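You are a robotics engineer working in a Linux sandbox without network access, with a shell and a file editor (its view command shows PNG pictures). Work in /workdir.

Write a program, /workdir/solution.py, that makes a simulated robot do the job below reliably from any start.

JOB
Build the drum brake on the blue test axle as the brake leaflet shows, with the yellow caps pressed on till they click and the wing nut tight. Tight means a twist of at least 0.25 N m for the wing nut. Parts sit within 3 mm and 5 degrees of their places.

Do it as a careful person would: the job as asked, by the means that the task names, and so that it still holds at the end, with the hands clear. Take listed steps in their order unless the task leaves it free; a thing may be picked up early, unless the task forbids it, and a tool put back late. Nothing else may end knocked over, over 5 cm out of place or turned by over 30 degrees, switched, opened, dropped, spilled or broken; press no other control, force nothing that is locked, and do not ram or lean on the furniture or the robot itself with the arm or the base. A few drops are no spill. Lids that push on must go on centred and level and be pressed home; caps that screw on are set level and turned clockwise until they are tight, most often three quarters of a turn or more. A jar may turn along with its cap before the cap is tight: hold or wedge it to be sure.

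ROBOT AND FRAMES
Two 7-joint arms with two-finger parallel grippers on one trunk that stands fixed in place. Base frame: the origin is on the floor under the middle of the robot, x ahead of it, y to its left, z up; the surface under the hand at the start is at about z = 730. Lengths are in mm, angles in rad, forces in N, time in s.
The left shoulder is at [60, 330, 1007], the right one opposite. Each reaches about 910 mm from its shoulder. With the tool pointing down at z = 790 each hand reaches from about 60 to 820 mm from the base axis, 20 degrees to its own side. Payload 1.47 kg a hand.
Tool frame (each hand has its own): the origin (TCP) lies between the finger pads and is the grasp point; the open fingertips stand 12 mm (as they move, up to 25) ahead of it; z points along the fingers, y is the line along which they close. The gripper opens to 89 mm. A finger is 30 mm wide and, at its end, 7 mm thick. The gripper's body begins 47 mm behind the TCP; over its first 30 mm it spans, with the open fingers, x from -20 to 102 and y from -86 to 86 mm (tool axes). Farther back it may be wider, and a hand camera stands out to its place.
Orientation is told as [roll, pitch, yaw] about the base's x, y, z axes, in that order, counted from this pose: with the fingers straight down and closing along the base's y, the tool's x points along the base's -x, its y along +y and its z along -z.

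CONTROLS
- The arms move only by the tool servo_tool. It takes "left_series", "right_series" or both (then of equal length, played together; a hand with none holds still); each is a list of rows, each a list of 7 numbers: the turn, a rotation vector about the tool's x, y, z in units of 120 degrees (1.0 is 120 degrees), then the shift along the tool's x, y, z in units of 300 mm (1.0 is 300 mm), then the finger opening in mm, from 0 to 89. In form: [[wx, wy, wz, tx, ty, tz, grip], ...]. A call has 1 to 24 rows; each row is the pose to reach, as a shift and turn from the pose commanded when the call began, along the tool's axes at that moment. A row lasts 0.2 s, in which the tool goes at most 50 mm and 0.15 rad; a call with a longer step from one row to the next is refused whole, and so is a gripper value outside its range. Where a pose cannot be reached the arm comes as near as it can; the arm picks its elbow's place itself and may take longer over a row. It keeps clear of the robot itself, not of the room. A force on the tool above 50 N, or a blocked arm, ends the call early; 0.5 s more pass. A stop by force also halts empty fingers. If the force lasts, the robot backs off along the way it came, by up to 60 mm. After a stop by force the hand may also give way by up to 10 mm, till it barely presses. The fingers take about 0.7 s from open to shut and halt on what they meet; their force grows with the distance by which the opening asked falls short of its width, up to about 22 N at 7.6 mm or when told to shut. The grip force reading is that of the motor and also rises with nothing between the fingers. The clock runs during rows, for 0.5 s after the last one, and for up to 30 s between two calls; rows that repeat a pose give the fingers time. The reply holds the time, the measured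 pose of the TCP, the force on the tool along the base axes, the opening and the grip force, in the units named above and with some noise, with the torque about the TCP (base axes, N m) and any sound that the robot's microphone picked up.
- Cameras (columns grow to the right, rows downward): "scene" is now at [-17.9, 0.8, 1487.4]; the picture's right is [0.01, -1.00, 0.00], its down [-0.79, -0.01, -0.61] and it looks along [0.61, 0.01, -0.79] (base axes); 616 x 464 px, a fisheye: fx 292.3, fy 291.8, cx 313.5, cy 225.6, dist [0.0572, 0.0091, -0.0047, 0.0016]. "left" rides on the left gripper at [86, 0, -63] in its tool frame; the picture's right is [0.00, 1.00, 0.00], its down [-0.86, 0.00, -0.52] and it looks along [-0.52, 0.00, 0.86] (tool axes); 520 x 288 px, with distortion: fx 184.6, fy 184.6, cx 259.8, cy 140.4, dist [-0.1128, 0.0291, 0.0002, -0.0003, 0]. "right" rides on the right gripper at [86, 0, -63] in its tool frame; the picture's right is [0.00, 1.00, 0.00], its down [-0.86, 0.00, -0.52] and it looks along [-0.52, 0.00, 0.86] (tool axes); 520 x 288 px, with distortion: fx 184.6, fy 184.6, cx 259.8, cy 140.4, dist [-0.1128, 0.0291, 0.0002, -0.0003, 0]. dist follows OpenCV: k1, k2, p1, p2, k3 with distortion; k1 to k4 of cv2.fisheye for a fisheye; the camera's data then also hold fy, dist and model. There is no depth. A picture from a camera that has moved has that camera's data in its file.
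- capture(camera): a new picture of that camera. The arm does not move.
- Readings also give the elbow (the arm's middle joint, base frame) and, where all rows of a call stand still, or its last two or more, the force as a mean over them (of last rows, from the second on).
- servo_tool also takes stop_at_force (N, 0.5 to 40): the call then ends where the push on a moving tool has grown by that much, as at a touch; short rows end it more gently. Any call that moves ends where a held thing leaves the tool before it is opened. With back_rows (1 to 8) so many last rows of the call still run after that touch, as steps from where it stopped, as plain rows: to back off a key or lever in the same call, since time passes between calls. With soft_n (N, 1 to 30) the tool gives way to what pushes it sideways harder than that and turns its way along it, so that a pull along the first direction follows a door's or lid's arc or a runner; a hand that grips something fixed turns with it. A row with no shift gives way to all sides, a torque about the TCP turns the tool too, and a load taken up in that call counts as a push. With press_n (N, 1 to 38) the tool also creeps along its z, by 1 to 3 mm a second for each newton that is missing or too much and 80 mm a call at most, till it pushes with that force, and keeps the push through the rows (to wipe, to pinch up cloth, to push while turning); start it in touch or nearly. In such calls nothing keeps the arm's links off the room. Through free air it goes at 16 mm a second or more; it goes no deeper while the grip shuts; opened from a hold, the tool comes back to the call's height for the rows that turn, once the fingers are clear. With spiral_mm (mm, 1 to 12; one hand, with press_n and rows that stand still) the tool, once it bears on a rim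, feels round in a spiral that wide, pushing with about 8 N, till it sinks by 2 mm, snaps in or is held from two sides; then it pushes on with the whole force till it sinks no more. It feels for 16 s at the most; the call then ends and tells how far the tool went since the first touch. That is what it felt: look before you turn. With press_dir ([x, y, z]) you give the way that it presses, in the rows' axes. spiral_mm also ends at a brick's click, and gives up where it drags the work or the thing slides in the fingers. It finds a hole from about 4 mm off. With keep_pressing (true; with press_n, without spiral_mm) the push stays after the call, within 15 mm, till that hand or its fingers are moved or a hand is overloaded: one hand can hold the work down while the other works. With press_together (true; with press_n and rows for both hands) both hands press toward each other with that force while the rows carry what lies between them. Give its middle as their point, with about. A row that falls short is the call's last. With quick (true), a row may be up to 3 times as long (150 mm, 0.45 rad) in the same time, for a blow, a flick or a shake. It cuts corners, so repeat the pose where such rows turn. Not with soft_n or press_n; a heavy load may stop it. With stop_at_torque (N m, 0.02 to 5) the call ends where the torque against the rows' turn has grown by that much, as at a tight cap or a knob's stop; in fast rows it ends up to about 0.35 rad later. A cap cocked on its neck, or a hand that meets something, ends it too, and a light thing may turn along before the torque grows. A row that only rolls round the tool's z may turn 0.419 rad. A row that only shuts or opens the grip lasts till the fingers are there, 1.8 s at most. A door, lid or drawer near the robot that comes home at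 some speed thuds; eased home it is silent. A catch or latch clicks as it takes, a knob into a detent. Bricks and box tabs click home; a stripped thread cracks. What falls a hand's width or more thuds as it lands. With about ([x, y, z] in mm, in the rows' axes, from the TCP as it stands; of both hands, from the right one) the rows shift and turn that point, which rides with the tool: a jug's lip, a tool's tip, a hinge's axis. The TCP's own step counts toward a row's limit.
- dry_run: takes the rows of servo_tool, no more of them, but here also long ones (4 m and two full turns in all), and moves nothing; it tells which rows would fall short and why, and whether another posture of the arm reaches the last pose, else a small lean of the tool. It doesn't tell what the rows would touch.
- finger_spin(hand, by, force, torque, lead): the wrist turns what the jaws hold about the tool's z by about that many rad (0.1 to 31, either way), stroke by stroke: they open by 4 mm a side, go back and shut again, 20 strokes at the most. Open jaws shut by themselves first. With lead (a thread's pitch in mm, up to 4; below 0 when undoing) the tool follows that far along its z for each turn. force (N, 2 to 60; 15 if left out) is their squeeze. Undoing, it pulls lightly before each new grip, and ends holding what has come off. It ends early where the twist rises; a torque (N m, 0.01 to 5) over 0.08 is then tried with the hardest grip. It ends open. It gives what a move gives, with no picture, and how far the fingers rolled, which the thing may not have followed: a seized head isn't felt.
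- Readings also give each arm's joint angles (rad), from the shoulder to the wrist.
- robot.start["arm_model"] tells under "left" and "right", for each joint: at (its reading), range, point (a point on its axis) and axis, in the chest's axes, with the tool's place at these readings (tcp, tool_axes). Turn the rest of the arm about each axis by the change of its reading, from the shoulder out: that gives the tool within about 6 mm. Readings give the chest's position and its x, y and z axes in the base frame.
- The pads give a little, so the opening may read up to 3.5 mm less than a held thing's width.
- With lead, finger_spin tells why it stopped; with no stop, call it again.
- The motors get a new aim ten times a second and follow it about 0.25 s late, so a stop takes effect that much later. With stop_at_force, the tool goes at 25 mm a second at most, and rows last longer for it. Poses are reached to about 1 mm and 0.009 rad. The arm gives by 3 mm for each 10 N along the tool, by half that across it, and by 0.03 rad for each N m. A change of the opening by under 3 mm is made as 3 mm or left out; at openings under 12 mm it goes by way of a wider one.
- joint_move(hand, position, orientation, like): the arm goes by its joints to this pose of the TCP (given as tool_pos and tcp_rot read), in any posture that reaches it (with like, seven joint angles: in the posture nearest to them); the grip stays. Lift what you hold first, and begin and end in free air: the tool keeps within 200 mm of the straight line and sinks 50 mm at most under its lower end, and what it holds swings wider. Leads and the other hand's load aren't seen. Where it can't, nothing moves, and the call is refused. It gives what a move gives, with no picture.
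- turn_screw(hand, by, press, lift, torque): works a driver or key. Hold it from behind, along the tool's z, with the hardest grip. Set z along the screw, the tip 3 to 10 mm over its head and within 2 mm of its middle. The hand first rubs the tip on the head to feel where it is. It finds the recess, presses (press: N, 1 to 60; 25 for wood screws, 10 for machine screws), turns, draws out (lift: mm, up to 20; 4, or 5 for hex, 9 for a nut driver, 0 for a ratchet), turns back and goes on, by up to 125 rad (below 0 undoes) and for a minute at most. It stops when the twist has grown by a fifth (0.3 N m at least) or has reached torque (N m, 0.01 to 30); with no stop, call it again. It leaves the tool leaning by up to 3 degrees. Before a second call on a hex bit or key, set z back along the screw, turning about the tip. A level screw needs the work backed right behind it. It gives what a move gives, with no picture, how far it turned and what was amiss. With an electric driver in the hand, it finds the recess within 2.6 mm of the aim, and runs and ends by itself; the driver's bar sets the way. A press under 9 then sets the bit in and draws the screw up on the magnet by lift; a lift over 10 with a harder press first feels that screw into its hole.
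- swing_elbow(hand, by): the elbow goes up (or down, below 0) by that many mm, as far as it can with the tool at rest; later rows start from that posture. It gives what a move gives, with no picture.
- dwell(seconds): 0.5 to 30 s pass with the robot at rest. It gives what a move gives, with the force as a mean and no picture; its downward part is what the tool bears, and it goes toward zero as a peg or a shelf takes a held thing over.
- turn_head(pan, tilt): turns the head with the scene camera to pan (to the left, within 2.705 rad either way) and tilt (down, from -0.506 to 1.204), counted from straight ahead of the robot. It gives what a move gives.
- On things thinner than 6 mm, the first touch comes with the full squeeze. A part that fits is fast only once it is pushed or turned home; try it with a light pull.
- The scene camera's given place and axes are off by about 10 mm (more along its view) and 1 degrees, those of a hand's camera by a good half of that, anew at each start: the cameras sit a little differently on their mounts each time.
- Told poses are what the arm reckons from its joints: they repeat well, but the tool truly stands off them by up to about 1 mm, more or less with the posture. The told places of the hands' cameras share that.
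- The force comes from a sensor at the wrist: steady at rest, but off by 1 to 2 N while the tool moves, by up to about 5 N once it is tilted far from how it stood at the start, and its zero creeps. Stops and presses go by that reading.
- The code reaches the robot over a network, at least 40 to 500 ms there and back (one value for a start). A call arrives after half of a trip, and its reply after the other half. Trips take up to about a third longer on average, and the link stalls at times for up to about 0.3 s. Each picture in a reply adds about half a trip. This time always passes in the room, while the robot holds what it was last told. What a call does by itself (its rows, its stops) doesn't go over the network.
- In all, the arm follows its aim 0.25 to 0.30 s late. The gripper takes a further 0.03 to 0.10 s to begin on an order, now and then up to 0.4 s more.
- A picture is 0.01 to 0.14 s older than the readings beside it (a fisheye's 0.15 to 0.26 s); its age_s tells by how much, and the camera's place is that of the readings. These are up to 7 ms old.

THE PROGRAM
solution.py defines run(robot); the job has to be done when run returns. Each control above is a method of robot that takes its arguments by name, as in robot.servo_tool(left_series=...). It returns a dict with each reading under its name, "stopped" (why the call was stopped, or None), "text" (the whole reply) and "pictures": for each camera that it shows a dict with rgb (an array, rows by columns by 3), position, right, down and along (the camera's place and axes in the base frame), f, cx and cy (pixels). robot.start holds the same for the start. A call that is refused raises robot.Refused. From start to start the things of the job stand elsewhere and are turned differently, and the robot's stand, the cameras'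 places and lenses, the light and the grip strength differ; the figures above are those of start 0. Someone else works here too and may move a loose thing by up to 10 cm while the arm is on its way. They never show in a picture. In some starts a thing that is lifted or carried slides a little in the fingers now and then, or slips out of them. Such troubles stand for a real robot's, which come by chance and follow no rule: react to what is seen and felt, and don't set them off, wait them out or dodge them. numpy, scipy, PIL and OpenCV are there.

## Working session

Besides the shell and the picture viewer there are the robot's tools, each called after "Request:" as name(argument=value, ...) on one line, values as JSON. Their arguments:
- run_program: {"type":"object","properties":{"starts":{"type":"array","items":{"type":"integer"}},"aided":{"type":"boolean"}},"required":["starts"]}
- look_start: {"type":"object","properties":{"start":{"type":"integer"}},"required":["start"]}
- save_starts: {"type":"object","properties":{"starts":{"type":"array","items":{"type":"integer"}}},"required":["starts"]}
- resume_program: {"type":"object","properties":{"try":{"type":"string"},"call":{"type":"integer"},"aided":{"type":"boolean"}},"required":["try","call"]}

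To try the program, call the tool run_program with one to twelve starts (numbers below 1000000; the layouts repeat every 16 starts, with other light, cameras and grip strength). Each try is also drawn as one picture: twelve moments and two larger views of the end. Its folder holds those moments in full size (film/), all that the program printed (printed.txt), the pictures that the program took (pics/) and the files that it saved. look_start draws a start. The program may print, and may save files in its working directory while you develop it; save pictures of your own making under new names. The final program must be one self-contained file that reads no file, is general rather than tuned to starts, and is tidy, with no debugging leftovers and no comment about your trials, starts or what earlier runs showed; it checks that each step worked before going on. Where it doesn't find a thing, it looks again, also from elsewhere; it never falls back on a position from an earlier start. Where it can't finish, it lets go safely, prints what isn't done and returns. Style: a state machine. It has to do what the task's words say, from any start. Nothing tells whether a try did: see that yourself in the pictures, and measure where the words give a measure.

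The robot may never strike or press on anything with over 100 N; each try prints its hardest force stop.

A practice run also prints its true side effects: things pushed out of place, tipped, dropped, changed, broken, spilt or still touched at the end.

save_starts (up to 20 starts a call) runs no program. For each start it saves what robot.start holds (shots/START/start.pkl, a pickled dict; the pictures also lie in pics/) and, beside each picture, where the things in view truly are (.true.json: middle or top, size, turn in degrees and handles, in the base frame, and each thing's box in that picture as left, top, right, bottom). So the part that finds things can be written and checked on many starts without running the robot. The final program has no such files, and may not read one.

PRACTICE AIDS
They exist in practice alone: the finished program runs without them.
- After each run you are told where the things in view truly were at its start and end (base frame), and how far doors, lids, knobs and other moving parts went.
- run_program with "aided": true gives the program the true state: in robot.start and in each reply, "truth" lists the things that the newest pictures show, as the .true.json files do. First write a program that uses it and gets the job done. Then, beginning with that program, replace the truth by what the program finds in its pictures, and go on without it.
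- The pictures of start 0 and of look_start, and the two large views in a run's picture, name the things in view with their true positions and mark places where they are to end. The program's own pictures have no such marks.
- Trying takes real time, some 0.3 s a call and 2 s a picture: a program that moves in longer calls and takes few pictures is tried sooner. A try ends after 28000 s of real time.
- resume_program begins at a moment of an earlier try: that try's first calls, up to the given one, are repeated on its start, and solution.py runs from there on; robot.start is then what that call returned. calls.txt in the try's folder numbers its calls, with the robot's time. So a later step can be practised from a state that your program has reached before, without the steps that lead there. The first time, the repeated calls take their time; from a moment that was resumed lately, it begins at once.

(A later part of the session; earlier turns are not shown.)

```bash
cd /workdir/dev; cat p10_geom.py p20_parts.py
```

```text
import copy
import math
from collections import Counter, namedtuple
from functools import cache, cached_property

import cv2
import numpy as np
from scipy import ndimage
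from scipy.spatial.transform import Rotation

# ---------------------------------------------------------------------------
# Geometry.  A pose is a 4 x 4 matrix; lengths are in mm, angles in rad.
# ---------------------------------------------------------------------------

PI = math.pi
DOWN = np.diag([-1.0, 1.0, -1.0])
UP = np.array([0.0, 0.0, 1.0])


def rad(degrees):
    return math.radians(degrees)


def wrap(angle, period=2 * PI):
    return (angle + period / 2) % period - period / 2


def unit(v):
    return v / np.maximum(np.linalg.norm(v, axis=-1, keepdims=True), 1e-9)


def turn(vector):
    return cv2.Rodrigues(np.array(vector, float))[0]


def rx(a):
    return turn([a, 0, 0])


def ry(a):
    return turn([0, a, 0])


def rz(a):
    return turn([0, 0, a])


def turn_vector(R):
    return Rotation.from_matrix(R).as_rotvec()


def pose(p=(0, 0, 0), R=None):
    T = np.eye(4)
    T[:3, 3] = p
    if R is not None:
        T[:3, :3] = R
    return T


def inv(T):
    return pose(-T[:3, :3].T @ T[:3, 3], T[:3, :3].T)


def apply(T, points):
    return np.asarray(points, float) @ T[:3, :3].T + T[:3, 3]


def shifted(T, by):
    return pose(T[:3, 3] + by, T[:3, :3])


def heading(v):
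    return math.atan2(v[1], v[0])


def tilt(T):
    return math.acos(np.clip(T[2, 2], -1, 1))


# ---------------------------------------------------------------------------
# Solids.  A shape knows its outline from any eye point and what hides it.
# ---------------------------------------------------------------------------

# How each material shows, as a mix of streaks in (redder, bluer) than the table:
# start, end, width, then brightness, its spread and the streak's share.
TONES = {
    'wood': [((0, 0), (0.08, -0.055), 0.027, 0, 0.27, 1), ((-0.01, 0.02), (0.08, -0.06), 0.03, -0.55, 0.35, 0.1)],
    'steel': [((-0.16, 0.3), (-0.11, 0.22), 0.028, 0.05, 0.4, 0.6), ((-0.11, 0.22), (0.05, -0.08), 0.03, -0.6, 0.45, 0.4),
              ((-0.16, 0.3), (-0.4, 0.52), 0.04, -0.7, 0.45, 0.15)],
    'dark': [((-0.14, 0.28), (0.02, 0.05), 0.035, -0.85, 0.35, 1)],
    'brass': [((-0.02, -0.12), (0.11, -0.6), 0.05, -0.25, 0.35, 1), ((-0.15, 0.15), (-0.02, -0.12), 0.05, -0.1, 0.45, 0.15)],
    'yellow': [((0, -0.3), (0.06, -1.05), 0.065, 0.22, 0.25, 1)],
    'red': [((0.3, 0.2), (0.75, 0), 0.09, -0.5, 0.5, 1)],
    'brown': [((0.02, 0.13), (0.28, -0.14), 0.035, -0.3, 0.32, 1)],
    'blue': [((-0.25, 0.43), (-0.54, 0.61), 0.04, -0.2, 0.4, 1)],
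}


def along_segment(a, b, step):
    n = max(1, round(float(np.linalg.norm(b - a)) / step + 0.013))
    return a + (np.arange(n)[:, None] + 0.5) / n * (b - a)


def in_polygon(polygon, u, v):
    inside = np.zeros(u.shape, bool)
    for (u0, v0), (u1, v1) in zip(polygon, np.roll(polygon, -1, 0)):
        if v0 != v1:
            inside ^= ((v0 > v) != (v1 > v)) & (u < u0 + (v - v0) * (u1 - u0) / (v1 - v0))
    return inside


def sharp_corners(polygon):
    ahead = unit(np.roll(polygon, -1, 0) - polygon)
    return (ahead * np.roll(ahead, 1, 0)).sum(1) < math.cos(rad(35))


class Turned:
    """A counter-clockwise (radius, height) profile swept round z, in full or along an arc."""

    def __init__(self, tone, profile, at=(0, 0, 0), R=None, arc=None):
        self.tone, self.profile, self.T, self.arc = tone, np.array(profile, float), pose(at, R), arc

    def corners(self):
        r, z = self.profile[:, 0].max(), self.profile[:, 1]
        a = np.linspace(*(self.arc or (0, 2 * PI)), 25)
        return np.array([[k * math.cos(t), k * math.sin(t), h] for t in a
                         for k in (r, self.profile[:, 0].min()) for h in (z.min(), z.max())])

    def covers(self, angle):
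        return True if self.arc is None else (angle - self.arc[0]) % (2 * PI) < self.arc[1] - self.arc[0]

    def contains(self, p):
        return (in_polygon(self.profile, np.hypot(p[..., 0], p[..., 1]) + 1e-6, p[..., 2])
                & self.covers(np.arctan2(p[..., 1], p[..., 0])))

    def sides(self):
        return [(a, b) for a, b in zip(self.profile, np.roll(self.profile, -1, 0)) if a[0] + b[0] > 0]

    def ring(self, r, step):
        a0, a1 = self.arc or (0, 2 * PI)
        a = along_segment(np.array([a0]), np.array([a1]), min(step / max(r, 0.1), 0.6))[:, 0]
        return np.cos(a), np.sin(a)

    def creases(self, step):
        for (r, z), sharp in zip(self.profile, sharp_corners(self.profile)):
            if r > 0 and sharp:
                c, s = self.ring(r, step)
                yield np.c_[r * c, r * s, z + 0 * c], np.c_[-s, c, 0 * c]
        for angle in self.arc or ():
            plane = np.array([[math.cos(angle), math.sin(angle), 0], [0, 0, 1]])
            for a, b in self.sides():
                p = along_segment(a, b, step) @ plane
                yield p, np.tile(unit(b - a) @ plane, (len(p), 1))

    def skin(self, step):
        for a, b in self.sides():
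            d = unit(b - a)
            for r, z in along_segment(a, b, step):
                c, s = self.ring(r, step)
                yield np.c_[r * c, r * s, z + 0 * c], np.c_[d[1] * c, d[1] * s, -d[0] + 0 * c]

    def limbs(self, eye, step):
        """The lines along which the curved faces turn away from the eye."""
        rows = [np.c_[p, np.tile(unit(b - a), (len(p), 1))] for a, b in self.sides() if b[1] > a[1]
                for p in [along_segment(a, b, step)]]
        r, z, dr, dz = np.tile(np.vstack(rows), (2, 1)).T
        cosine = (r + dr * (eye[2] - z) / dz) / max(math.hypot(eye[0], eye[1]), 1e-6)
        angle = heading(eye) + np.repeat([1, -1], len(r) // 2) * np.arccos(np.clip(cosine, -1, 1))
        c, s = np.cos(angle), np.sin(angle)
        return np.c_[r * c, r * s, z], np.c_[dr * c, dr * s, dz], (np.abs(cosine) < 1) & self.covers(angle)


class Slab:
    """A counter-clockwise outline drawn out along z."""

    def __init__(self, tone, outline, z0, z1, at=(0, 0, 0), R=None):
        self.tone, self.outline, self.z, self.T = tone, np.array(outline, float), (z0, z1), pose(at, R)

    def corners(self):
        return np.array([[x, y, z] for x, y in self.outline for z in self.z])

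    def contains(self, p):
        return in_polygon(self.outline, p[..., 0], p[..., 1]) & (p[..., 2] > self.z[0]) & (p[..., 2] < self.z[1])

    def creases(self, step):
        for a, b, sharp in zip(self.outline, np.roll(self.outline, -1, 0), sharp_corners(self.outline)):
            lines = [(np.r_[a, z], np.r_[b, z]) for z in self.z]
            for u, v in lines + [(np.r_[a, self.z[0]], np.r_[a, self.z[1]])] * int(sharp):
                p = along_segment(u, v, step)
                yield p, np.tile(unit(v - u), (len(p), 1))

    def skin(self, step):
        low, high = self.outline.min(0), self.outline.max(0)
        x, y = np.meshgrid(*[along_segment(low[[k]], high[[k]], step)[:, 0] for k in (0, 1)])
        face = np.c_[x.ravel(), y.ravel()][in_polygon(self.outline, x.ravel(), y.ravel())]
        for z, sign in zip(self.z, (-1, 1)):
            yield np.c_[face, np.full(len(face), z)], np.tile(sign * UP, (len(face), 1))
        for a, b in zip(self.outline, np.roll(self.outline, -1, 0)):
            d, p = unit(b - a), along_segment(a, b, step)
            for z in along_segment(np.array(self.z[:1]), np.array(self.z[1:]), step)[:, 0]:
                yield np.c_[p, np.full(len(p), z)], np.tile([d[1], -d[0], 0], (len(p), 1))

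    def limbs(self, eye, step):
        return np.zeros((0, 3)), np.zeros((0, 3)), np.zeros(0, bool)


def rod(tone, r, z0, z1, bore=0.0, **where):
    return Turned(tone, [(bore, z0), (r, z0), (r, z1), (bore, z1)], **where)


def pin(tone, r, z0, z1, **where):
    """A rod with a ball end."""
    dome = [(r * math.cos(a), z1 - r + r * math.sin(a)) for a in np.radians([0, 30, 60])]
    return Turned(tone, [(0, z0), (r, z0), *dome, (0, z1)], **where)


def block(tone, x0, x1, y0, y1, z0, z1, **where):
    return Slab(tone, [(x0, y0), (x1, y0), (x1, y1), (x0, y1)], z0, z1, **where)


class Shape:
    CELL = 0.5

    def __init__(self, *solids, step=2.0):
        self.solids, self.step, self.aspects = solids, step, {}
        corners = np.vstack([apply(s.T, s.corners()) for s in solids])
        self.low, self.high = corners.min(0), corners.max(0)
        self.middle = (self.low + self.high) / 2
        self.radius = float(np.linalg.norm(corners - self.middle, axis=1).max())

    @cached_property
    def grid(self):
        """Which cells lie well inside the shape."""
        origin = self.low - 2 * self.CELL
        grid = np.zeros(np.ceil((self.high - origin) / self.CELL).astype(int) + 3, bool)
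        for solid in self.solids:
            corners = (apply(solid.T, solid.corners()) - origin) / self.CELL
            box = tuple(slice(max(0, int(a) - 1), min(n, int(b) + 2))
                        for a, b, n in zip(corners.min(0), corners.max(0), grid.shape))
            cells = np.moveaxis(np.mgrid[box], 0, -1)
            grid[box] |= solid.contains(apply(inv(solid.T), origin + (cells + 0.5) * self.CELL))
        return ndimage.binary_erosion(grid)

    def filled(self, points):
        cells = np.floor((points - self.low) / self.CELL + 2).astype(int)
        cells = np.clip(cells, 0, np.array(self.grid.shape) - 1)
        return self.grid[cells[..., 0], cells[..., 1], cells[..., 2]]

    def hides(self, points, eye):
        """Which points the shape hides from the eye, all in the shape's own frame."""
        rays = unit(eye - points)
        nearest = ((self.middle - points) * rays).sum(1)
        miss = np.linalg.norm(points + nearest[:, None] * rays - self.middle, axis=1)
        hidden = np.zeros(len(points), bool)
        near = np.flatnonzero((miss < self.radius) & (nearest > -self.radius))
        if len(near):
            steps = np.r_[np.arange(0, 12, 0.6), np.arange(12, 2 * self.radius, 1.2)]
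            reach = np.maximum(nearest[near] - self.radius, 0)[:, None] + steps
            hidden[near] = self.filled(points[near, None] + reach[..., None] * rays[near, None]).any(1)
        return hidden

    def gathered(self, pieces):
        points, vectors, tones = [], [], []
        for solid in self.solids:
            for p, v in pieces(solid):
                points.append(apply(solid.T, p))
                vectors.append(v @ solid.T[:3, :3].T)
                tones += [list(TONES).index(solid.tone)] * len(p)
        return np.vstack(points), np.vstack(vectors), np.array(tones)

    @cached_property
    def creases(self):
        return self.gathered(lambda solid: solid.creases(self.step))[:2]

    @cached_property
    def skin(self):
        """Points spread over the surface, with their normals and tones."""
        return self.gathered(lambda solid: solid.skin(1.3 * self.step))

    def lines(self, eye):
        points, tangents = ([a] for a in self.creases)
        real = [np.ones(len(points[0]), bool)]
        for solid in self.solids:
            p, t, ok = solid.limbs(apply(inv(solid.T), eye), self.step)
            points.append(apply(solid.T, p))
            tangents.append(t @ solid.T[:3, :3].T)
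            real.append(ok)
        return np.vstack(points), np.vstack(tangents), np.concatenate(real)

    def outline(self, eye):
        """Points and directions of all edges that the eye sees."""
        points, tangents, real = self.lines(eye)
        real[real] = ~self.hides(points[real], eye)
        return points[real], tangents[real]

    def aspect(self, direction):
        """Samples of the edges and the surface that show from about that direction, around the middle."""
        key = tuple(np.rint(3 * unit(direction)).astype(int))
        if key not in self.aspects:
            toward = unit(np.array(key, float) + [0.03, 0.02, 0])
            eye, shuffle = self.middle + 220 * toward, np.random.default_rng(0).permutation
            points, tangents, real = self.lines(eye)
            edge = shuffle(np.flatnonzero(real))[:350]
            lengths = np.linalg.norm(np.cross(tangents, toward), axis=1) * self.step * real.sum() / len(edge)
            edge = edge[~self.hides(points[edge], eye)]
            spots, normals, tones = self.skin
            facing = (normals * unit(eye - spots)).sum(1)
            face = shuffle(np.flatnonzero(facing > 0.1))[:200]
            areas = facing * (1.3 * self.step) ** 2 * (facing > 0.1).sum() / len(face)
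            face = face[~self.hides(spots[face], eye)]
            self.aspects[key] = (points[edge] - self.middle, tangents[edge], lengths[edge],
                                 spots[face] - self.middle, tones[face], areas[face])
        return self.aspects[key]


# ---------------------------------------------------------------------------
# The things of the job.  The axle's frame has its origin at the foot of the
# axle, x toward the torque pin and y toward the anchor pins.
# ---------------------------------------------------------------------------

TABLE = 730.0
AXLE_TOP = 108.0
TORQUE_PIN = (78.0, 0.0, 0.0)
BUSH = (0.0, -42.0, 0.0)


def anchor(side):
    return np.array([13.0 * side, 42.0, 0.0])


def shoe_shape(side, lining):
    def arc(a, b):
        return (rad(a), rad(b)) if side > 0 else (rad(180 - b), rad(180 - a))

    toe = np.array([(5.2, -50), (13.9, -48.6), (11.2, -33.2), (5.2, -33.2)]) * [side, 1]
    posts = [solid for y in (-22, 22) for solid in (rod('steel', 4.9, 9.3, 13.6, at=(34 * side, y, 0)),
                                                    pin('steel', 2.3, 13.6, 22, at=(34 * side, y, 0)))]
    return Shape(rod('steel', 9.5, 5, 21.8, 4.45, at=anchor(side)),
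                 rod('steel', 48, 6, 9.3, 34, arc=arc(-74, 61)),
                 rod('steel', 50.9, 0, 21.7, 48, arc=arc(-74, 57)),
                 rod(lining, 54.9, 2, 19.7, 50.9, arc=arc(-64, 50)),
                 Slab('steel', toe[::side], 3, 18.8), *posts)


WING = [(11.2, 2), (21, 12), (24.3, 21), (22.4, 25.4), (16.6, 24.8), (9.5, 11)]

SHAPES = {
    'base': Shape(block('blue', -61.1, 91, -56.9, 56.9, 0, 8), rod('blue', 17.7, 8, 29.7),
                  rod('steel', 5.9, 29.7, AXLE_TOP), rod('blue', 7.9, 8, 29.5, at=TORQUE_PIN),
                  pin('steel', 3.9, 29.5, 46.3, at=TORQUE_PIN),
                  *[rod('steel', 5.8, 8, 11.8, at=(x, y, 0)) for x in (-50, 80) for y in (-46, 46)], step=2.5),
    'board': Shape(block('wood', -112, 112, -88, 88, 0, 10), rod('wood', 15, 10, 34, 7, at=(-73.3, 63.2, 0)),
                   *[solid for x, r in ((-38, 3.5), (-12, 3.5), (-88, 4.9))
                     for solid in (rod('wood', r + 3.2, 10, 18, at=(x, 0, 0)), rod('wood', r, 18, 23, at=(x, 0, 0)))],
                   step=2.5),
    'plate': Shape(Turned('steel', [(6.35, 0), (65.8, 0), (65.8, 7.7), (63.6, 7.7), (63.6, 5), (13.8, 5),
                                    (13.8, 16), (6.35, 16)]),
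                   rod('brass', 10.7, 0, 6.6, 6.9, at=BUSH), rod('steel', 9.3, 0, 5.5, 4.4, at=TORQUE_PIN),
                   block('steel', 65, 72, -7.7, 7.7, 0, 5.5),
                   *[solid for side in (-1, 1) for solid in (rod('steel', 7, 5, 10, at=anchor(side)),
                                                             pin('steel', 3.9, 10, 38.4, at=anchor(side)))], step=2.5),
    'cam': Shape(rod('steel', 5.7, 0, 22), rod('steel', 9.7, 22, 23.6), block('steel', -3.8, 3.8, -9.7, 9.7, 23.6, 43.8),
                 step=1.5),
    'leading shoe': shoe_shape(1, 'brown'),
    'trailing shoe': shoe_shape(-1, 'dark'),
    'spring': Shape(rod('brass', 4.7, -23.7, 23.7, R=ry(PI / 2)),
                    *[rod('brass', 5.5, -0.9, 0.9, 3.2, at=(x, 0, 0)) for x in (-34, 34)], step=1.5),
    'link': Shape(block('dark', -6, 6, -6, 6, 0, 2.7), *[rod('dark', 8.5, 0, 2.7, 4.7, at=(x, 0, 0)) for x in (-13, 13)],
                  step=1.5),
    'cap': Shape(Turned('yellow', [(4.2, 0), (7.3, 0), (7.3, 9.6), (5.4, 12), (0, 12), (0, 9), (4.2, 9)]), step=1.2),
    'sleeve': Shape(rod('steel', 10.9, 0, 27.8, 6.5), step=1.5),
    'drum': Shape(rod('red', 62.1, 0, 38.8, 56.8), rod('red', 14.9, 33.3, 51.6, 6.5),
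                  *[block('red', 13.5, 57.2, -5.5, 5.5, 33.3, 38.7, R=rz(rad(90 + 72 * k))) for k in range(5)], step=2.5),
    'washer': Shape(rod('brass', 14.8, 0, 2.5, 6.6), step=1.5),
    'nut': Shape(rod('steel', 11.4, 0, 10.9, 6.2), *[Slab('steel', WING, -2, 2, R=rz(a) @ rx(PI / 2)) for a in (0, PI)],
                 step=1.5),
}


def resting(down):
    """The turn that brings a direction of a thing straight down."""
    down = unit(np.array(down, float) + [1e-6, 0, 0])
    return turn(unit(np.cross(down, -UP)) * math.acos(np.clip(-down[2], -1, 1)))


class Kind:
    """What is known of a kind of part.

    It looks the same after 1/spins of a turn (0: any turn) and, with flips, upside down.  downs are its
    directions that may point down at rest.  A grip is a middle, the line of closing and the width;
    bites tell how far past that middle the fingertips may go, the best first.  Let go within the angle
    topple of a resting pose, it falls into it."""

    def __init__(self, name, spins, flips, downs, grips, bites, topple):
        self.topple = topple
        self.name, self.shape, self.spins, self.grips, self.bites = name, SHAPES[name], spins, grips, bites
        self.tone = np.bincount(self.shape.skin[2]).argmax()
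        self.rests = [resting(down) for down in downs]
        self.flips = [np.eye(3), rx(PI)][:1 + flips]
        self.twins = [rz(2 * PI * k / (spins or 24)) @ flip for flip in self.flips for k in range(spins or 24)]

    def about_middle(self, R):
        return pose(self.shape.middle - R @ self.shape.middle, R)

    def apart(self, A, B):
        """How far the points of the part lie apart at two poses, at most, if what looks alike counts as alike."""
        points = self.shape.creases[0][::7] - self.shape.middle
        shift = apply(A, self.shape.middle) - apply(B, self.shape.middle)
        turns = np.array(self.twins)
        if not self.spins:
            turns = np.array([flip @ rz(heading(M[:2, 0] + M[1::-1, 1] * [1, -1]))
                              for flip in self.flips for M in [(B[:3, :3] @ flip).T @ A[:3, :3]]])
        return float(np.linalg.norm(shift + points @ (A[:3, :3] - B[:3, :3] @ turns).swapaxes(1, 2), axis=2).max(1).min())

    def levelled(self, R):
        """The nearest turn at which the part stands on one of its ends."""
        return resting(R[:, 2] * -np.sign(R[2, 2] + 1e-9)) @ R

    def depth(self, R):
        """How far the part reaches below its middle when turned by R."""
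        return float(-((np.vstack([self.shape.skin[0], self.shape.creases[0]]) - self.shape.middle) @ R[2]).min())

    def headings(self, rest):
        """The turns about the vertical that make a resting part look different."""
        period = 2 * PI
        if abs(rest[2, 2]) > 0.99:
            period = period / self.spins if self.spins else 0.01
        return [rz(a) @ rest for a in np.linspace(0, period, math.ceil(period * self.shape.radius / 5.5), endpoint=False)]


def round_grips(z, width, step=15):
    return [((0, 0, z), rz(rad(a))[:, 0], width) for a in range(0, 180, step)]


def shoe_grips(side):
    return [((50.1 * side, 0, 17), (1, 0, 0), 9.7), ((50 * side, 0, 10.85), (0, 0, 1), 21.7),
            *[(50.1 * out + z * UP, out, 9.7) for z in (17, 3) for out in [np.array([0.56 * side, -0.83, 0])]]]


UPRIGHT = (0, 0, -1)
KINDS = {kind.name: kind for kind in (
    Kind('plate', 1, False, [UPRIGHT, (0, -0.27, 0.96)], round_grips(12, 27.6), (3, 1.5), 0.6),
    Kind('cam', 2, False, [UPRIGHT, (0.96, 0, 0.28), (0.98, 0, -0.19), (0, 1, 0), (0.8, 0.6, 0), (0.8, -0.6, 0)],
         [((0, 0, 36), (1, 0, 0), 7.6), ((0, 0, 36), (0, 1, 0), 19.4)], (6, 3), 0),
    *[Kind(name, 1, False, [UPRIGHT, UP, (1, 0, 0), (-1, 0, 0)], shoe_grips(side), (2, 4), 0.4)
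      for name, side in (('leading shoe', 1), ('trailing shoe', -1))],
    Kind('spring', 2, True, [UPRIGHT, (0, 0.55, -0.83), (0, -0.55, -0.83)],
         [((0, 0, 0), (1, 0, 0), 79), *[((x, 0, 0), rx(rad(a))[:, 1], 9.4) for x in (0, -10, 10) for a in range(-60, 61, 20)]],
         (2,), 0),
    Kind('link', 2, True, [UPRIGHT], [((0, 0, 1.35), (0, 1, 0), 17), ((0, 0, 1.35), (1, 0, 0), 43)], (2.3, 1.05), 0.6),
    Kind('cap', 0, False, [UPRIGHT, (1, 0, 0), UP], round_grips(5.5, 14.6), (3, 1.5), 0.6),
    Kind('sleeve', 0, True, [UPRIGHT, (1, 0, 0)], [grip for z in (13.9, 20, 7.8) for grip in round_grips(z, 21.8, 20)], (2, 5), 0.4),
    Kind('drum', 5, False, [UPRIGHT, UP], round_grips(45, 29.8, 18), (4,), 0.6),
    Kind('washer', 0, True, [UPRIGHT], round_grips(1.25, 29.6), (2.2, 0.95), 0.6),
    Kind('nut', 2, False, [UPRIGHT, (0, 0.84, 0.54), (0, 1, 0), UP],
         [*[((0, 0, 6), rz(rad(a))[:, 1], 22.8) for a in (0, -16, 16)], ((0, 0, 21), (1, 0, 0), 48.6)], (3, 1.5), 0.6))}

# The steps of the leaflet.  seat: where the part goes in the axle's frame; catches: the heights above
# that at which it may catch on a pin; fall: from how high it may be let go; lean: how far the tool may lean.
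Step = namedtuple('Step', 'name carrier seat catches fall lean')
STEPS = [Step('plate', 'axle', (0, 0, 30), (78, 16.3), 3, 0.3),
         Step('cam', 'plate', (0, -42, 15), (21.6,), 12, 1.0),
         Step('leading shoe', 'plate', (0, 0, 35), (28.4, 20.8), 4, 0.45),
         Step('trailing shoe', 'plate', (0, 0, 35), (28.4, 20.8), 4, 0.45),
         Step('spring', 'shoes', (0, -22, 50), (), 10.5, 0.01),
         Step('spring', 'shoes', (0, 22, 50), (), 10.5, 0.01),
         Step('link', 'plate', (0, 42, 57), (11.4,), 4, 0.25),
         Step('cap', 'plate', (13, 42, 60), (8.4,), 0, 0.45),
         Step('cap', 'plate', (-13, 42, 60), (8.4,), 0, 0.45),
         Step('sleeve', 'axle', (0, 0, 46), (62,), 25, 0.45),
         Step('drum', 'axle', (0, 0, 40), (34.7, 17), 4, 0.3),
         Step('washer', 'axle', (0, 0, 92), (16,), 8, 0.45),
         Step('nut', 'axle', (0, 0, 105), (3,), 0, 0.01)]
```

```bash
cd /workdir/dev; cat p30_camera.py p35_base.py
```

```text
# ---------------------------------------------------------------------------
# The gripper, as boxes in the tool's frame.
# ---------------------------------------------------------------------------

LENS = pose([86, 0, -63], Rotation.from_matrix([[0, -0.8556, -0.5177], [1, 0, 0], [0, -0.5177, 0.8556]]).as_matrix())
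SIGHT = unit(LENS[:3, :3] @ [0, -0.18, 1])
STEEP = math.atan2(-SIGHT[0], SIGHT[2])
WIDE = 89.0


def fingertip(opening):
    """How far the fingertips stand ahead of the TCP."""
    return math.sqrt(55 ** 2 - (opening / 2 - 9) ** 2) - 29.9


def finger_boxes(opening):
    tip, pad = fingertip(opening), opening / 2
    layers = ((15, 0, 6.5, 0, 8), (16, 0, 13.3, 8, 41), (16, 0, 20, 41, 48), (16, 0, 27, 48, 55),
              (18, -5, 34, 55, 58), (18, -5, 41, 58, 75))
    return np.array([[(-x, min(side * (pad + y0), side * (pad + y1)), tip - z1),
                      (x, max(side * (pad + y0), side * (pad + y1)), tip - z0)]
                     for x, y0, y1, z0, z1 in layers for side in (-1, 1)])


BODY_BOXES = np.array([[(-24, -52, -110), (30, 52, -46.5)], [(30, -24, -110), (104, 24, -62)],
                       [(-50, -55, -300), (70, 55, -110)]], float)


def box_corners(boxes):
    return np.stack([boxes[:, [i, j, k], [0, 1, 2]] for i in (0, 1) for j in (0, 1) for k in (0, 1)], 1)


# ---------------------------------------------------------------------------
# Pictures and model fitting.
# ---------------------------------------------------------------------------

BINS = 8


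def bin_of(normals):
    return np.rint(np.arctan2(normals[:, 1], normals[:, 0]) * BINS / PI).astype(int) % BINS


class Picture:
    def __init__(self, data, hand=None):
        self.hand = hand
        self.opening = hand.width if hand else None
        self.told = pose(data['position'], Rotation.from_matrix(
            np.column_stack([data['right'], data['down'], data['along']])).as_matrix())
        self.focal = np.array([data['f'], data.get('fy', data['f'])], float)
        self.centre = np.array([data['cx'], data['cy']], float)
        self.dist = np.array(data['dist'], float)
        self.rgb = cv2.GaussianBlur(np.asarray(data['rgb'], np.float32), (0, 0), 0.6)
        self.size = np.array(self.rgb.shape[1::-1])

    def logs(self):
        """For each pixel: how red, how blue and how bright it is, as logarithms."""
        r, g, b = np.moveaxis(np.log(self.rgb + 4), 2, 0)
        return np.dstack([r - g, b - g, g])

    @cached_property
    def colours(self):
        """The logs as they differ from those of the wooden table, which takes out the cast of the light."""
        return self.logs() - (self.hand.wood if self.hand else wood_colour([self]))

    @property
    def camera(self):
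        return self.told @ self.hand.mount if self.hand else self.told

    @property
    def eye(self):
        return self.camera[:3, 3]

    @property
    def tool(self):
        return self.told @ inv(LENS)

    def pixels(self, local):
        """Where points given in the axes of a hand's camera show."""
        k1, k2, p1, p2, _ = self.dist
        depth = np.maximum(local[..., 2], 1.0)
        x, y = local[..., 0] / depth, local[..., 1] / depth
        r2 = np.minimum(x * x + y * y, 6.0)
        gain = 1 + k1 * r2 + k2 * r2 * r2
        return self.centre + self.focal * np.stack([x * gain + 2 * p1 * x * y + p2 * (r2 + 2 * x * x),
                                                    y * gain + 2 * p2 * x * y + p1 * (r2 + 2 * y * y)], -1)

    @cached_property
    def tones(self):
        """For each material, the log of how likely it is to give each pixel."""
        hue, bright = self.colours[..., :2], self.colours[..., 2]
        likely = np.full((len(TONES), *bright.shape), 0.15, np.float32)
        for layer, streaks in zip(likely, TONES.values()):
            for start, end, width, level, spread, share in streaks:
                way, off = np.float32(end) - np.float32(start), hue - np.float32(start)
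                off -= np.clip(off @ way / (way @ way), 0, 1)[..., None] * way
                layer += (share / (2 * PI * width * spread * (math.hypot(*way) + 2.5 * width))
                          * np.exp(-0.5 * ((off[..., 0] ** 2 + off[..., 1] ** 2) / width ** 2 + ((bright - level) / spread) ** 2)))
        return np.log(likely).astype(np.float16)

    @cached_property
    def contrasts(self):
        """For each of the BINS directions, how clearly an edge runs across it near each pixel."""
        dx, dy = (cv2.Sobel(self.rgb, cv2.CV_32F, *order, scale=1 / 8) for order in ((1, 0), (0, 1)))
        xx, xy, yy = (dx * dx).sum(2), (dx * dy).sum(2), (dy * dy).sum(2)
        layers = []
        for angle in np.arange(BINS) * PI / BINS:
            c, s = math.cos(angle), math.sin(angle)
            power = c * c * xx + 2 * c * s * xy + s * s * yy
            layer = power / (power + 50) * (power / (xx + yy + 1e-3)) ** 4
            layers.append(cv2.GaussianBlur(cv2.dilate(layer, np.ones((3, 3))), (0, 0), 0.8) - 0.5 * cv2.blur(layer, (15, 15)))
        return np.array(layers, np.float16)

    def project(self, points):
        return self.pixels(apply(inv(self.camera), points))

    def rays(self, pixels):
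        plain = ((np.asarray(pixels, float) - self.centre) / self.focal).reshape(-1, 1, 2)
        if self.hand:
            flat = cv2.undistortPointsIter(plain, np.eye(3), self.dist, None, None, (cv2.TERM_CRITERIA_COUNT, 30, 0))
        else:
            flat = cv2.fisheye.undistortPoints(plain, np.eye(3), self.dist)
        return unit(np.c_[flat[:, 0], np.ones(len(flat))] @ self.camera[:3, :3].T)

    def on_level(self, pixels, z):
        rays = self.rays(pixels)
        return self.eye + rays * ((z - self.eye[2]) / np.minimum(rays[:, 2:], -0.05))

    @cached_property
    def unmasked(self):
        """The pixels that the hand's own fingers leave free."""
        mask = np.zeros(self.rgb.shape[:2], np.uint8)
        mask[2:-2, 2:-2] = 1
        for corners in box_corners(finger_boxes(self.opening) + [[-0.5], [0.5]]):
            outline = self.project(apply(self.tool, corners))
            cv2.fillConvexPoly(mask, cv2.convexHull(np.rint(outline).astype(np.int32)), 0)
        return mask > 0

    def lookup(self, image, pixels):
        cells = np.clip(np.rint(pixels).astype(int), 0, self.size - 1)
        return image[cells[..., 1], cells[..., 0]]

    def sees(self, pixels):
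        return self.lookup(self.unmasked, pixels)

    def shows(self, points):
        """Which points of the room lie in the picture and clear of the fingers."""
        return self.sees(self.project(points)) & ((points - self.eye) @ self.camera[:3, 2] > 20)

    def hidden(self, points, things):
        hidden = np.zeros(len(points), bool)
        for shape, T in things:
            back = inv(T)
            hidden[~hidden] = shape.hides(apply(back, points[~hidden]), apply(back, self.eye))
        return hidden

    def outline(self, shape, T, others=()):
        """The edges of a thing that show in this picture: points and directions in its own frame."""
        points, tangents = shape.outline(apply(inv(T), self.eye))
        world = apply(T, points)
        shown = self.shows(world)
        shown[shown] = ~self.hidden(world[shown], others)
        return points[shown], tangents[shown]

    def across(self, T, points, tangents):
        """The pixels of edge points, the edges' normals there and their lengths in pixels for each mm."""
        pixels = self.project(apply(T, points))
        along = (self.project(apply(T, points + 0.1 * tangents)) - pixels) * 10
        return pixels, unit(along) @ [[0, 1], [-1, 0]], np.linalg.norm(along, axis=1)

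    def nearest_edges(self, pixels, normals, reach):
        """How far along each normal the likeliest edge lies, and how clear it is."""
        steps = np.arange(-reach - 1, reach + 1.01, 0.25)
        line = pixels[:, None] + steps[:, None] * normals[:, None]
        side = (normals @ [[0, 1], [-1, 0]])[:, None]
        profile = sum(cv2.remap(self.rgb, (line + k * side).astype(np.float32), None, cv2.INTER_LINEAR,
                                borderMode=cv2.BORDER_REPLICATE) for k in (-1, 0, 1)) / 3
        slope = np.linalg.norm(profile[:, 4:] - profile[:, :-4], axis=2)
        before, here, after, steps = slope[:, :-2], slope[:, 1:-1], slope[:, 2:], steps[3:-3]
        merit = np.where((here >= before) & (here > after), here / (here + 8) * np.exp(-2 * (steps / reach) ** 2), 0)
        best = np.arange(len(pixels)), merit.argmax(1)
        a, b, c = before[best], here[best], after[best]
        offset = steps[best[1]] + 0.25 * np.clip(0.5 * (a - c) / np.minimum(a - 2 * b + c, -1e-6), -1, 1)
        return offset, np.where(merit[best] > 0, b * b / (b * b + 36), 0)


def wood_colour(pictures):
    logs = np.vstack([picture.logs()[::3, ::3].reshape(-1, 3) for picture in pictures])
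    warmth = logs[:, 0] - logs[:, 1]
    bright = logs[:, 2] > np.percentile(logs[:, 2], 95) - 1
    return np.median(logs[bright & (warmth > 0.2) & (warmth < 0.95)], 0)


def twist(vector):
    return pose(vector[:3], turn(vector[3:]))


def untwist(T):
    return np.r_[T[:3, 3], turn_vector(T[:3, :3])]


MOUNT_SPREAD = np.array([6, 6, 12, 0.015, 0.015, 0.015])
EDGE_WEIGHT = 1.0


def fit(shape, T, pictures, spread, others=(), reaches=(3, 2, 1.5, 1.5), frame=None, calibrate=None):
    """Moves a thing's pose till its edges lie on those of the pictures.

    spread tells how far it may shift along and turn about the axes of frame (by default the room's, at the
    thing's middle).  With calibrate, that hand's camera mount is fitted along with it."""
    frame = pose(apply(T, shape.middle)) if frame is None else frame
    held, change = inv(frame) @ T, np.eye(4)
    stiffness = 1 / np.r_[spread, MOUNT_SPREAD] ** 2
    free = 12 if calibrate else 6
    for step, reach in enumerate(reaches):
        pivot = frame @ change
        T = pivot @ held
        if step % 2 == 0:
            outlines = [picture.outline(shape, T, others) for picture in pictures]
        normal = np.diag(stiffness)
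        pull = -stiffness * np.r_[untwist(change), untwist(calibrate.mount if calibrate else np.eye(4))]
        for picture, (points, tangents) in zip(pictures, outlines):
            if len(points) < 4:
                continue
            pixels, normals, length = picture.across(T, points, tangents)
            offset, weight = picture.nearest_edges(pixels, normals, reach)
            weight *= EDGE_WEIGHT * np.minimum(1, length * shape.step / 2) / (1 + (2.5 * offset / reach) ** 2)
            local = apply(inv(picture.camera) @ T, points)
            gain = np.column_stack([((picture.pixels(local + 0.01 * axis) - pixels) * normals).sum(1) * 100
                                    for axis in np.eye(3)])
            own = gain @ picture.camera[:3, :3].T @ pivot[:3, :3]
            slopes = np.hstack([own, np.cross(apply(held, points), own), -gain, -np.cross(local, gain)])
            normal += slopes.T @ (slopes * weight[:, None])
            pull += slopes.T @ (weight * offset)
        move = np.linalg.solve(normal[:free, :free], pull[:free])
        change = change @ twist(move[:6])
        if calibrate:
            calibrate.mount = calibrate.mount @ twist(move[6:])
    return frame @ change @ held


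# ---------------------------------------------------------------------------
# Finding the blue base, which also serves to calibrate the hands' cameras.
# ---------------------------------------------------------------------------

FOOT = Shape(SHAPES['base'].solids[0], step=4.0)
LEVEL = np.array([1, 1, 0.01, 1e-4, 1e-4, 1])


def blue_patches(picture):
    """The blue patches of about the base's size, the best first: pose and outline in the picture."""
    red, blue, _ = np.moveaxis(picture.colours, 2, 0)
    mask = cv2.morphologyEx((blue - red > 0.72).astype(np.uint8), cv2.MORPH_CLOSE, np.ones((3, 3)))
    found = []
    for contour in cv2.findContours(mask, cv2.RETR_EXTERNAL, cv2.CHAIN_APPROX_NONE)[0]:
        if cv2.contourArea(contour) > 60:
            points = picture.on_level(contour[:, 0], TABLE + 8)
            middle, sides, angle = cv2.minAreaRect(points[:, :2].astype(np.float32))
            misfit = abs(math.log(max(sides) / 152)) + abs(math.log((min(sides) + 1) / 114))
            if misfit < 1.0 and 150 < middle[0] < 900 and abs(middle[1]) < 700:
                found.append((misfit, pose([*middle, TABLE], rz(rad(angle + 90 * (sides[1] > sides[0])))), contour))
    return [entry[1:] for entry in sorted(found, key=lambda entry: entry[0])]


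def edge_match(shape, T, pictures, others=(), reach=1.0):
    """The share of a thing's edges that the pictures bear out, and the length of those in view in pixels."""
    met = total = 0.0
    for picture in pictures:
        points, tangents = picture.outline(shape, T, others)
        if len(points):
            pixels, normals, length = picture.across(T, points, tangents)
            offset, weight = picture.nearest_edges(pixels, normals, reach + 0.5)
            met += (weight * length / (1 + (offset / reach) ** 4)).sum() * shape.step
            total += length.sum() * shape.step
    return met / max(total, 1), total


def calibrate(hand, pictures, near):
    """Fits the base and the hand's camera mount to views from all round; gives the axle's frame or None."""
    hand.mount, hand.wood = np.eye(4), wood_colour(pictures)
    guesses, stencils = [], []
    for picture in pictures:
        for T, contour in blue_patches(picture):
            if np.linalg.norm(T[:3, 3] - near) < 70:
                stencil = copy.copy(picture)
                stencil.rgb = cv2.GaussianBlur(cv2.fillConvexPoly(np.zeros_like(picture.rgb), cv2.convexHull(contour),
                                                                  (200, 200, 200)), (0, 0), 1.0)
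                guesses.append(T)
                stencils.append(stencil)
                break
    if len(guesses) < 3:
        return None
    yaws = np.array([heading(T[:, 0]) for T in guesses])
    usual = np.angle(np.exp(2j * yaws).sum()) / 2
    rough = pose(np.median([T[:3, 3] for T in guesses], 0), rz(usual + np.median(wrap(yaws - usual, PI))))
    centring = pose(-FOOT.middle * [1, 1, 0])
    rough = fit(FOOT, rough @ centring, stencils, LEVEL * [20, 20, 1, 1, 1, 0.2], reaches=(25, 18, 12, 8, 5, 3),
                calibrate=hand) @ inv(centring)
    base = SHAPES['base']
    T = max((rough @ pose(R=rz(a)) @ centring for a in (0, PI)),
            key=lambda T: edge_match(base, T, pictures, reach=2.5)[0])
    T = fit(base, T, pictures, LEVEL * [5, 5, 1, 1, 1, 0.05], reaches=(3, 3, 2, 2, 1.5, 1.5, 1.2, 1.2), calibrate=hand)
    return T if edge_match(base, T, pictures)[0] > 0.4 else None
```

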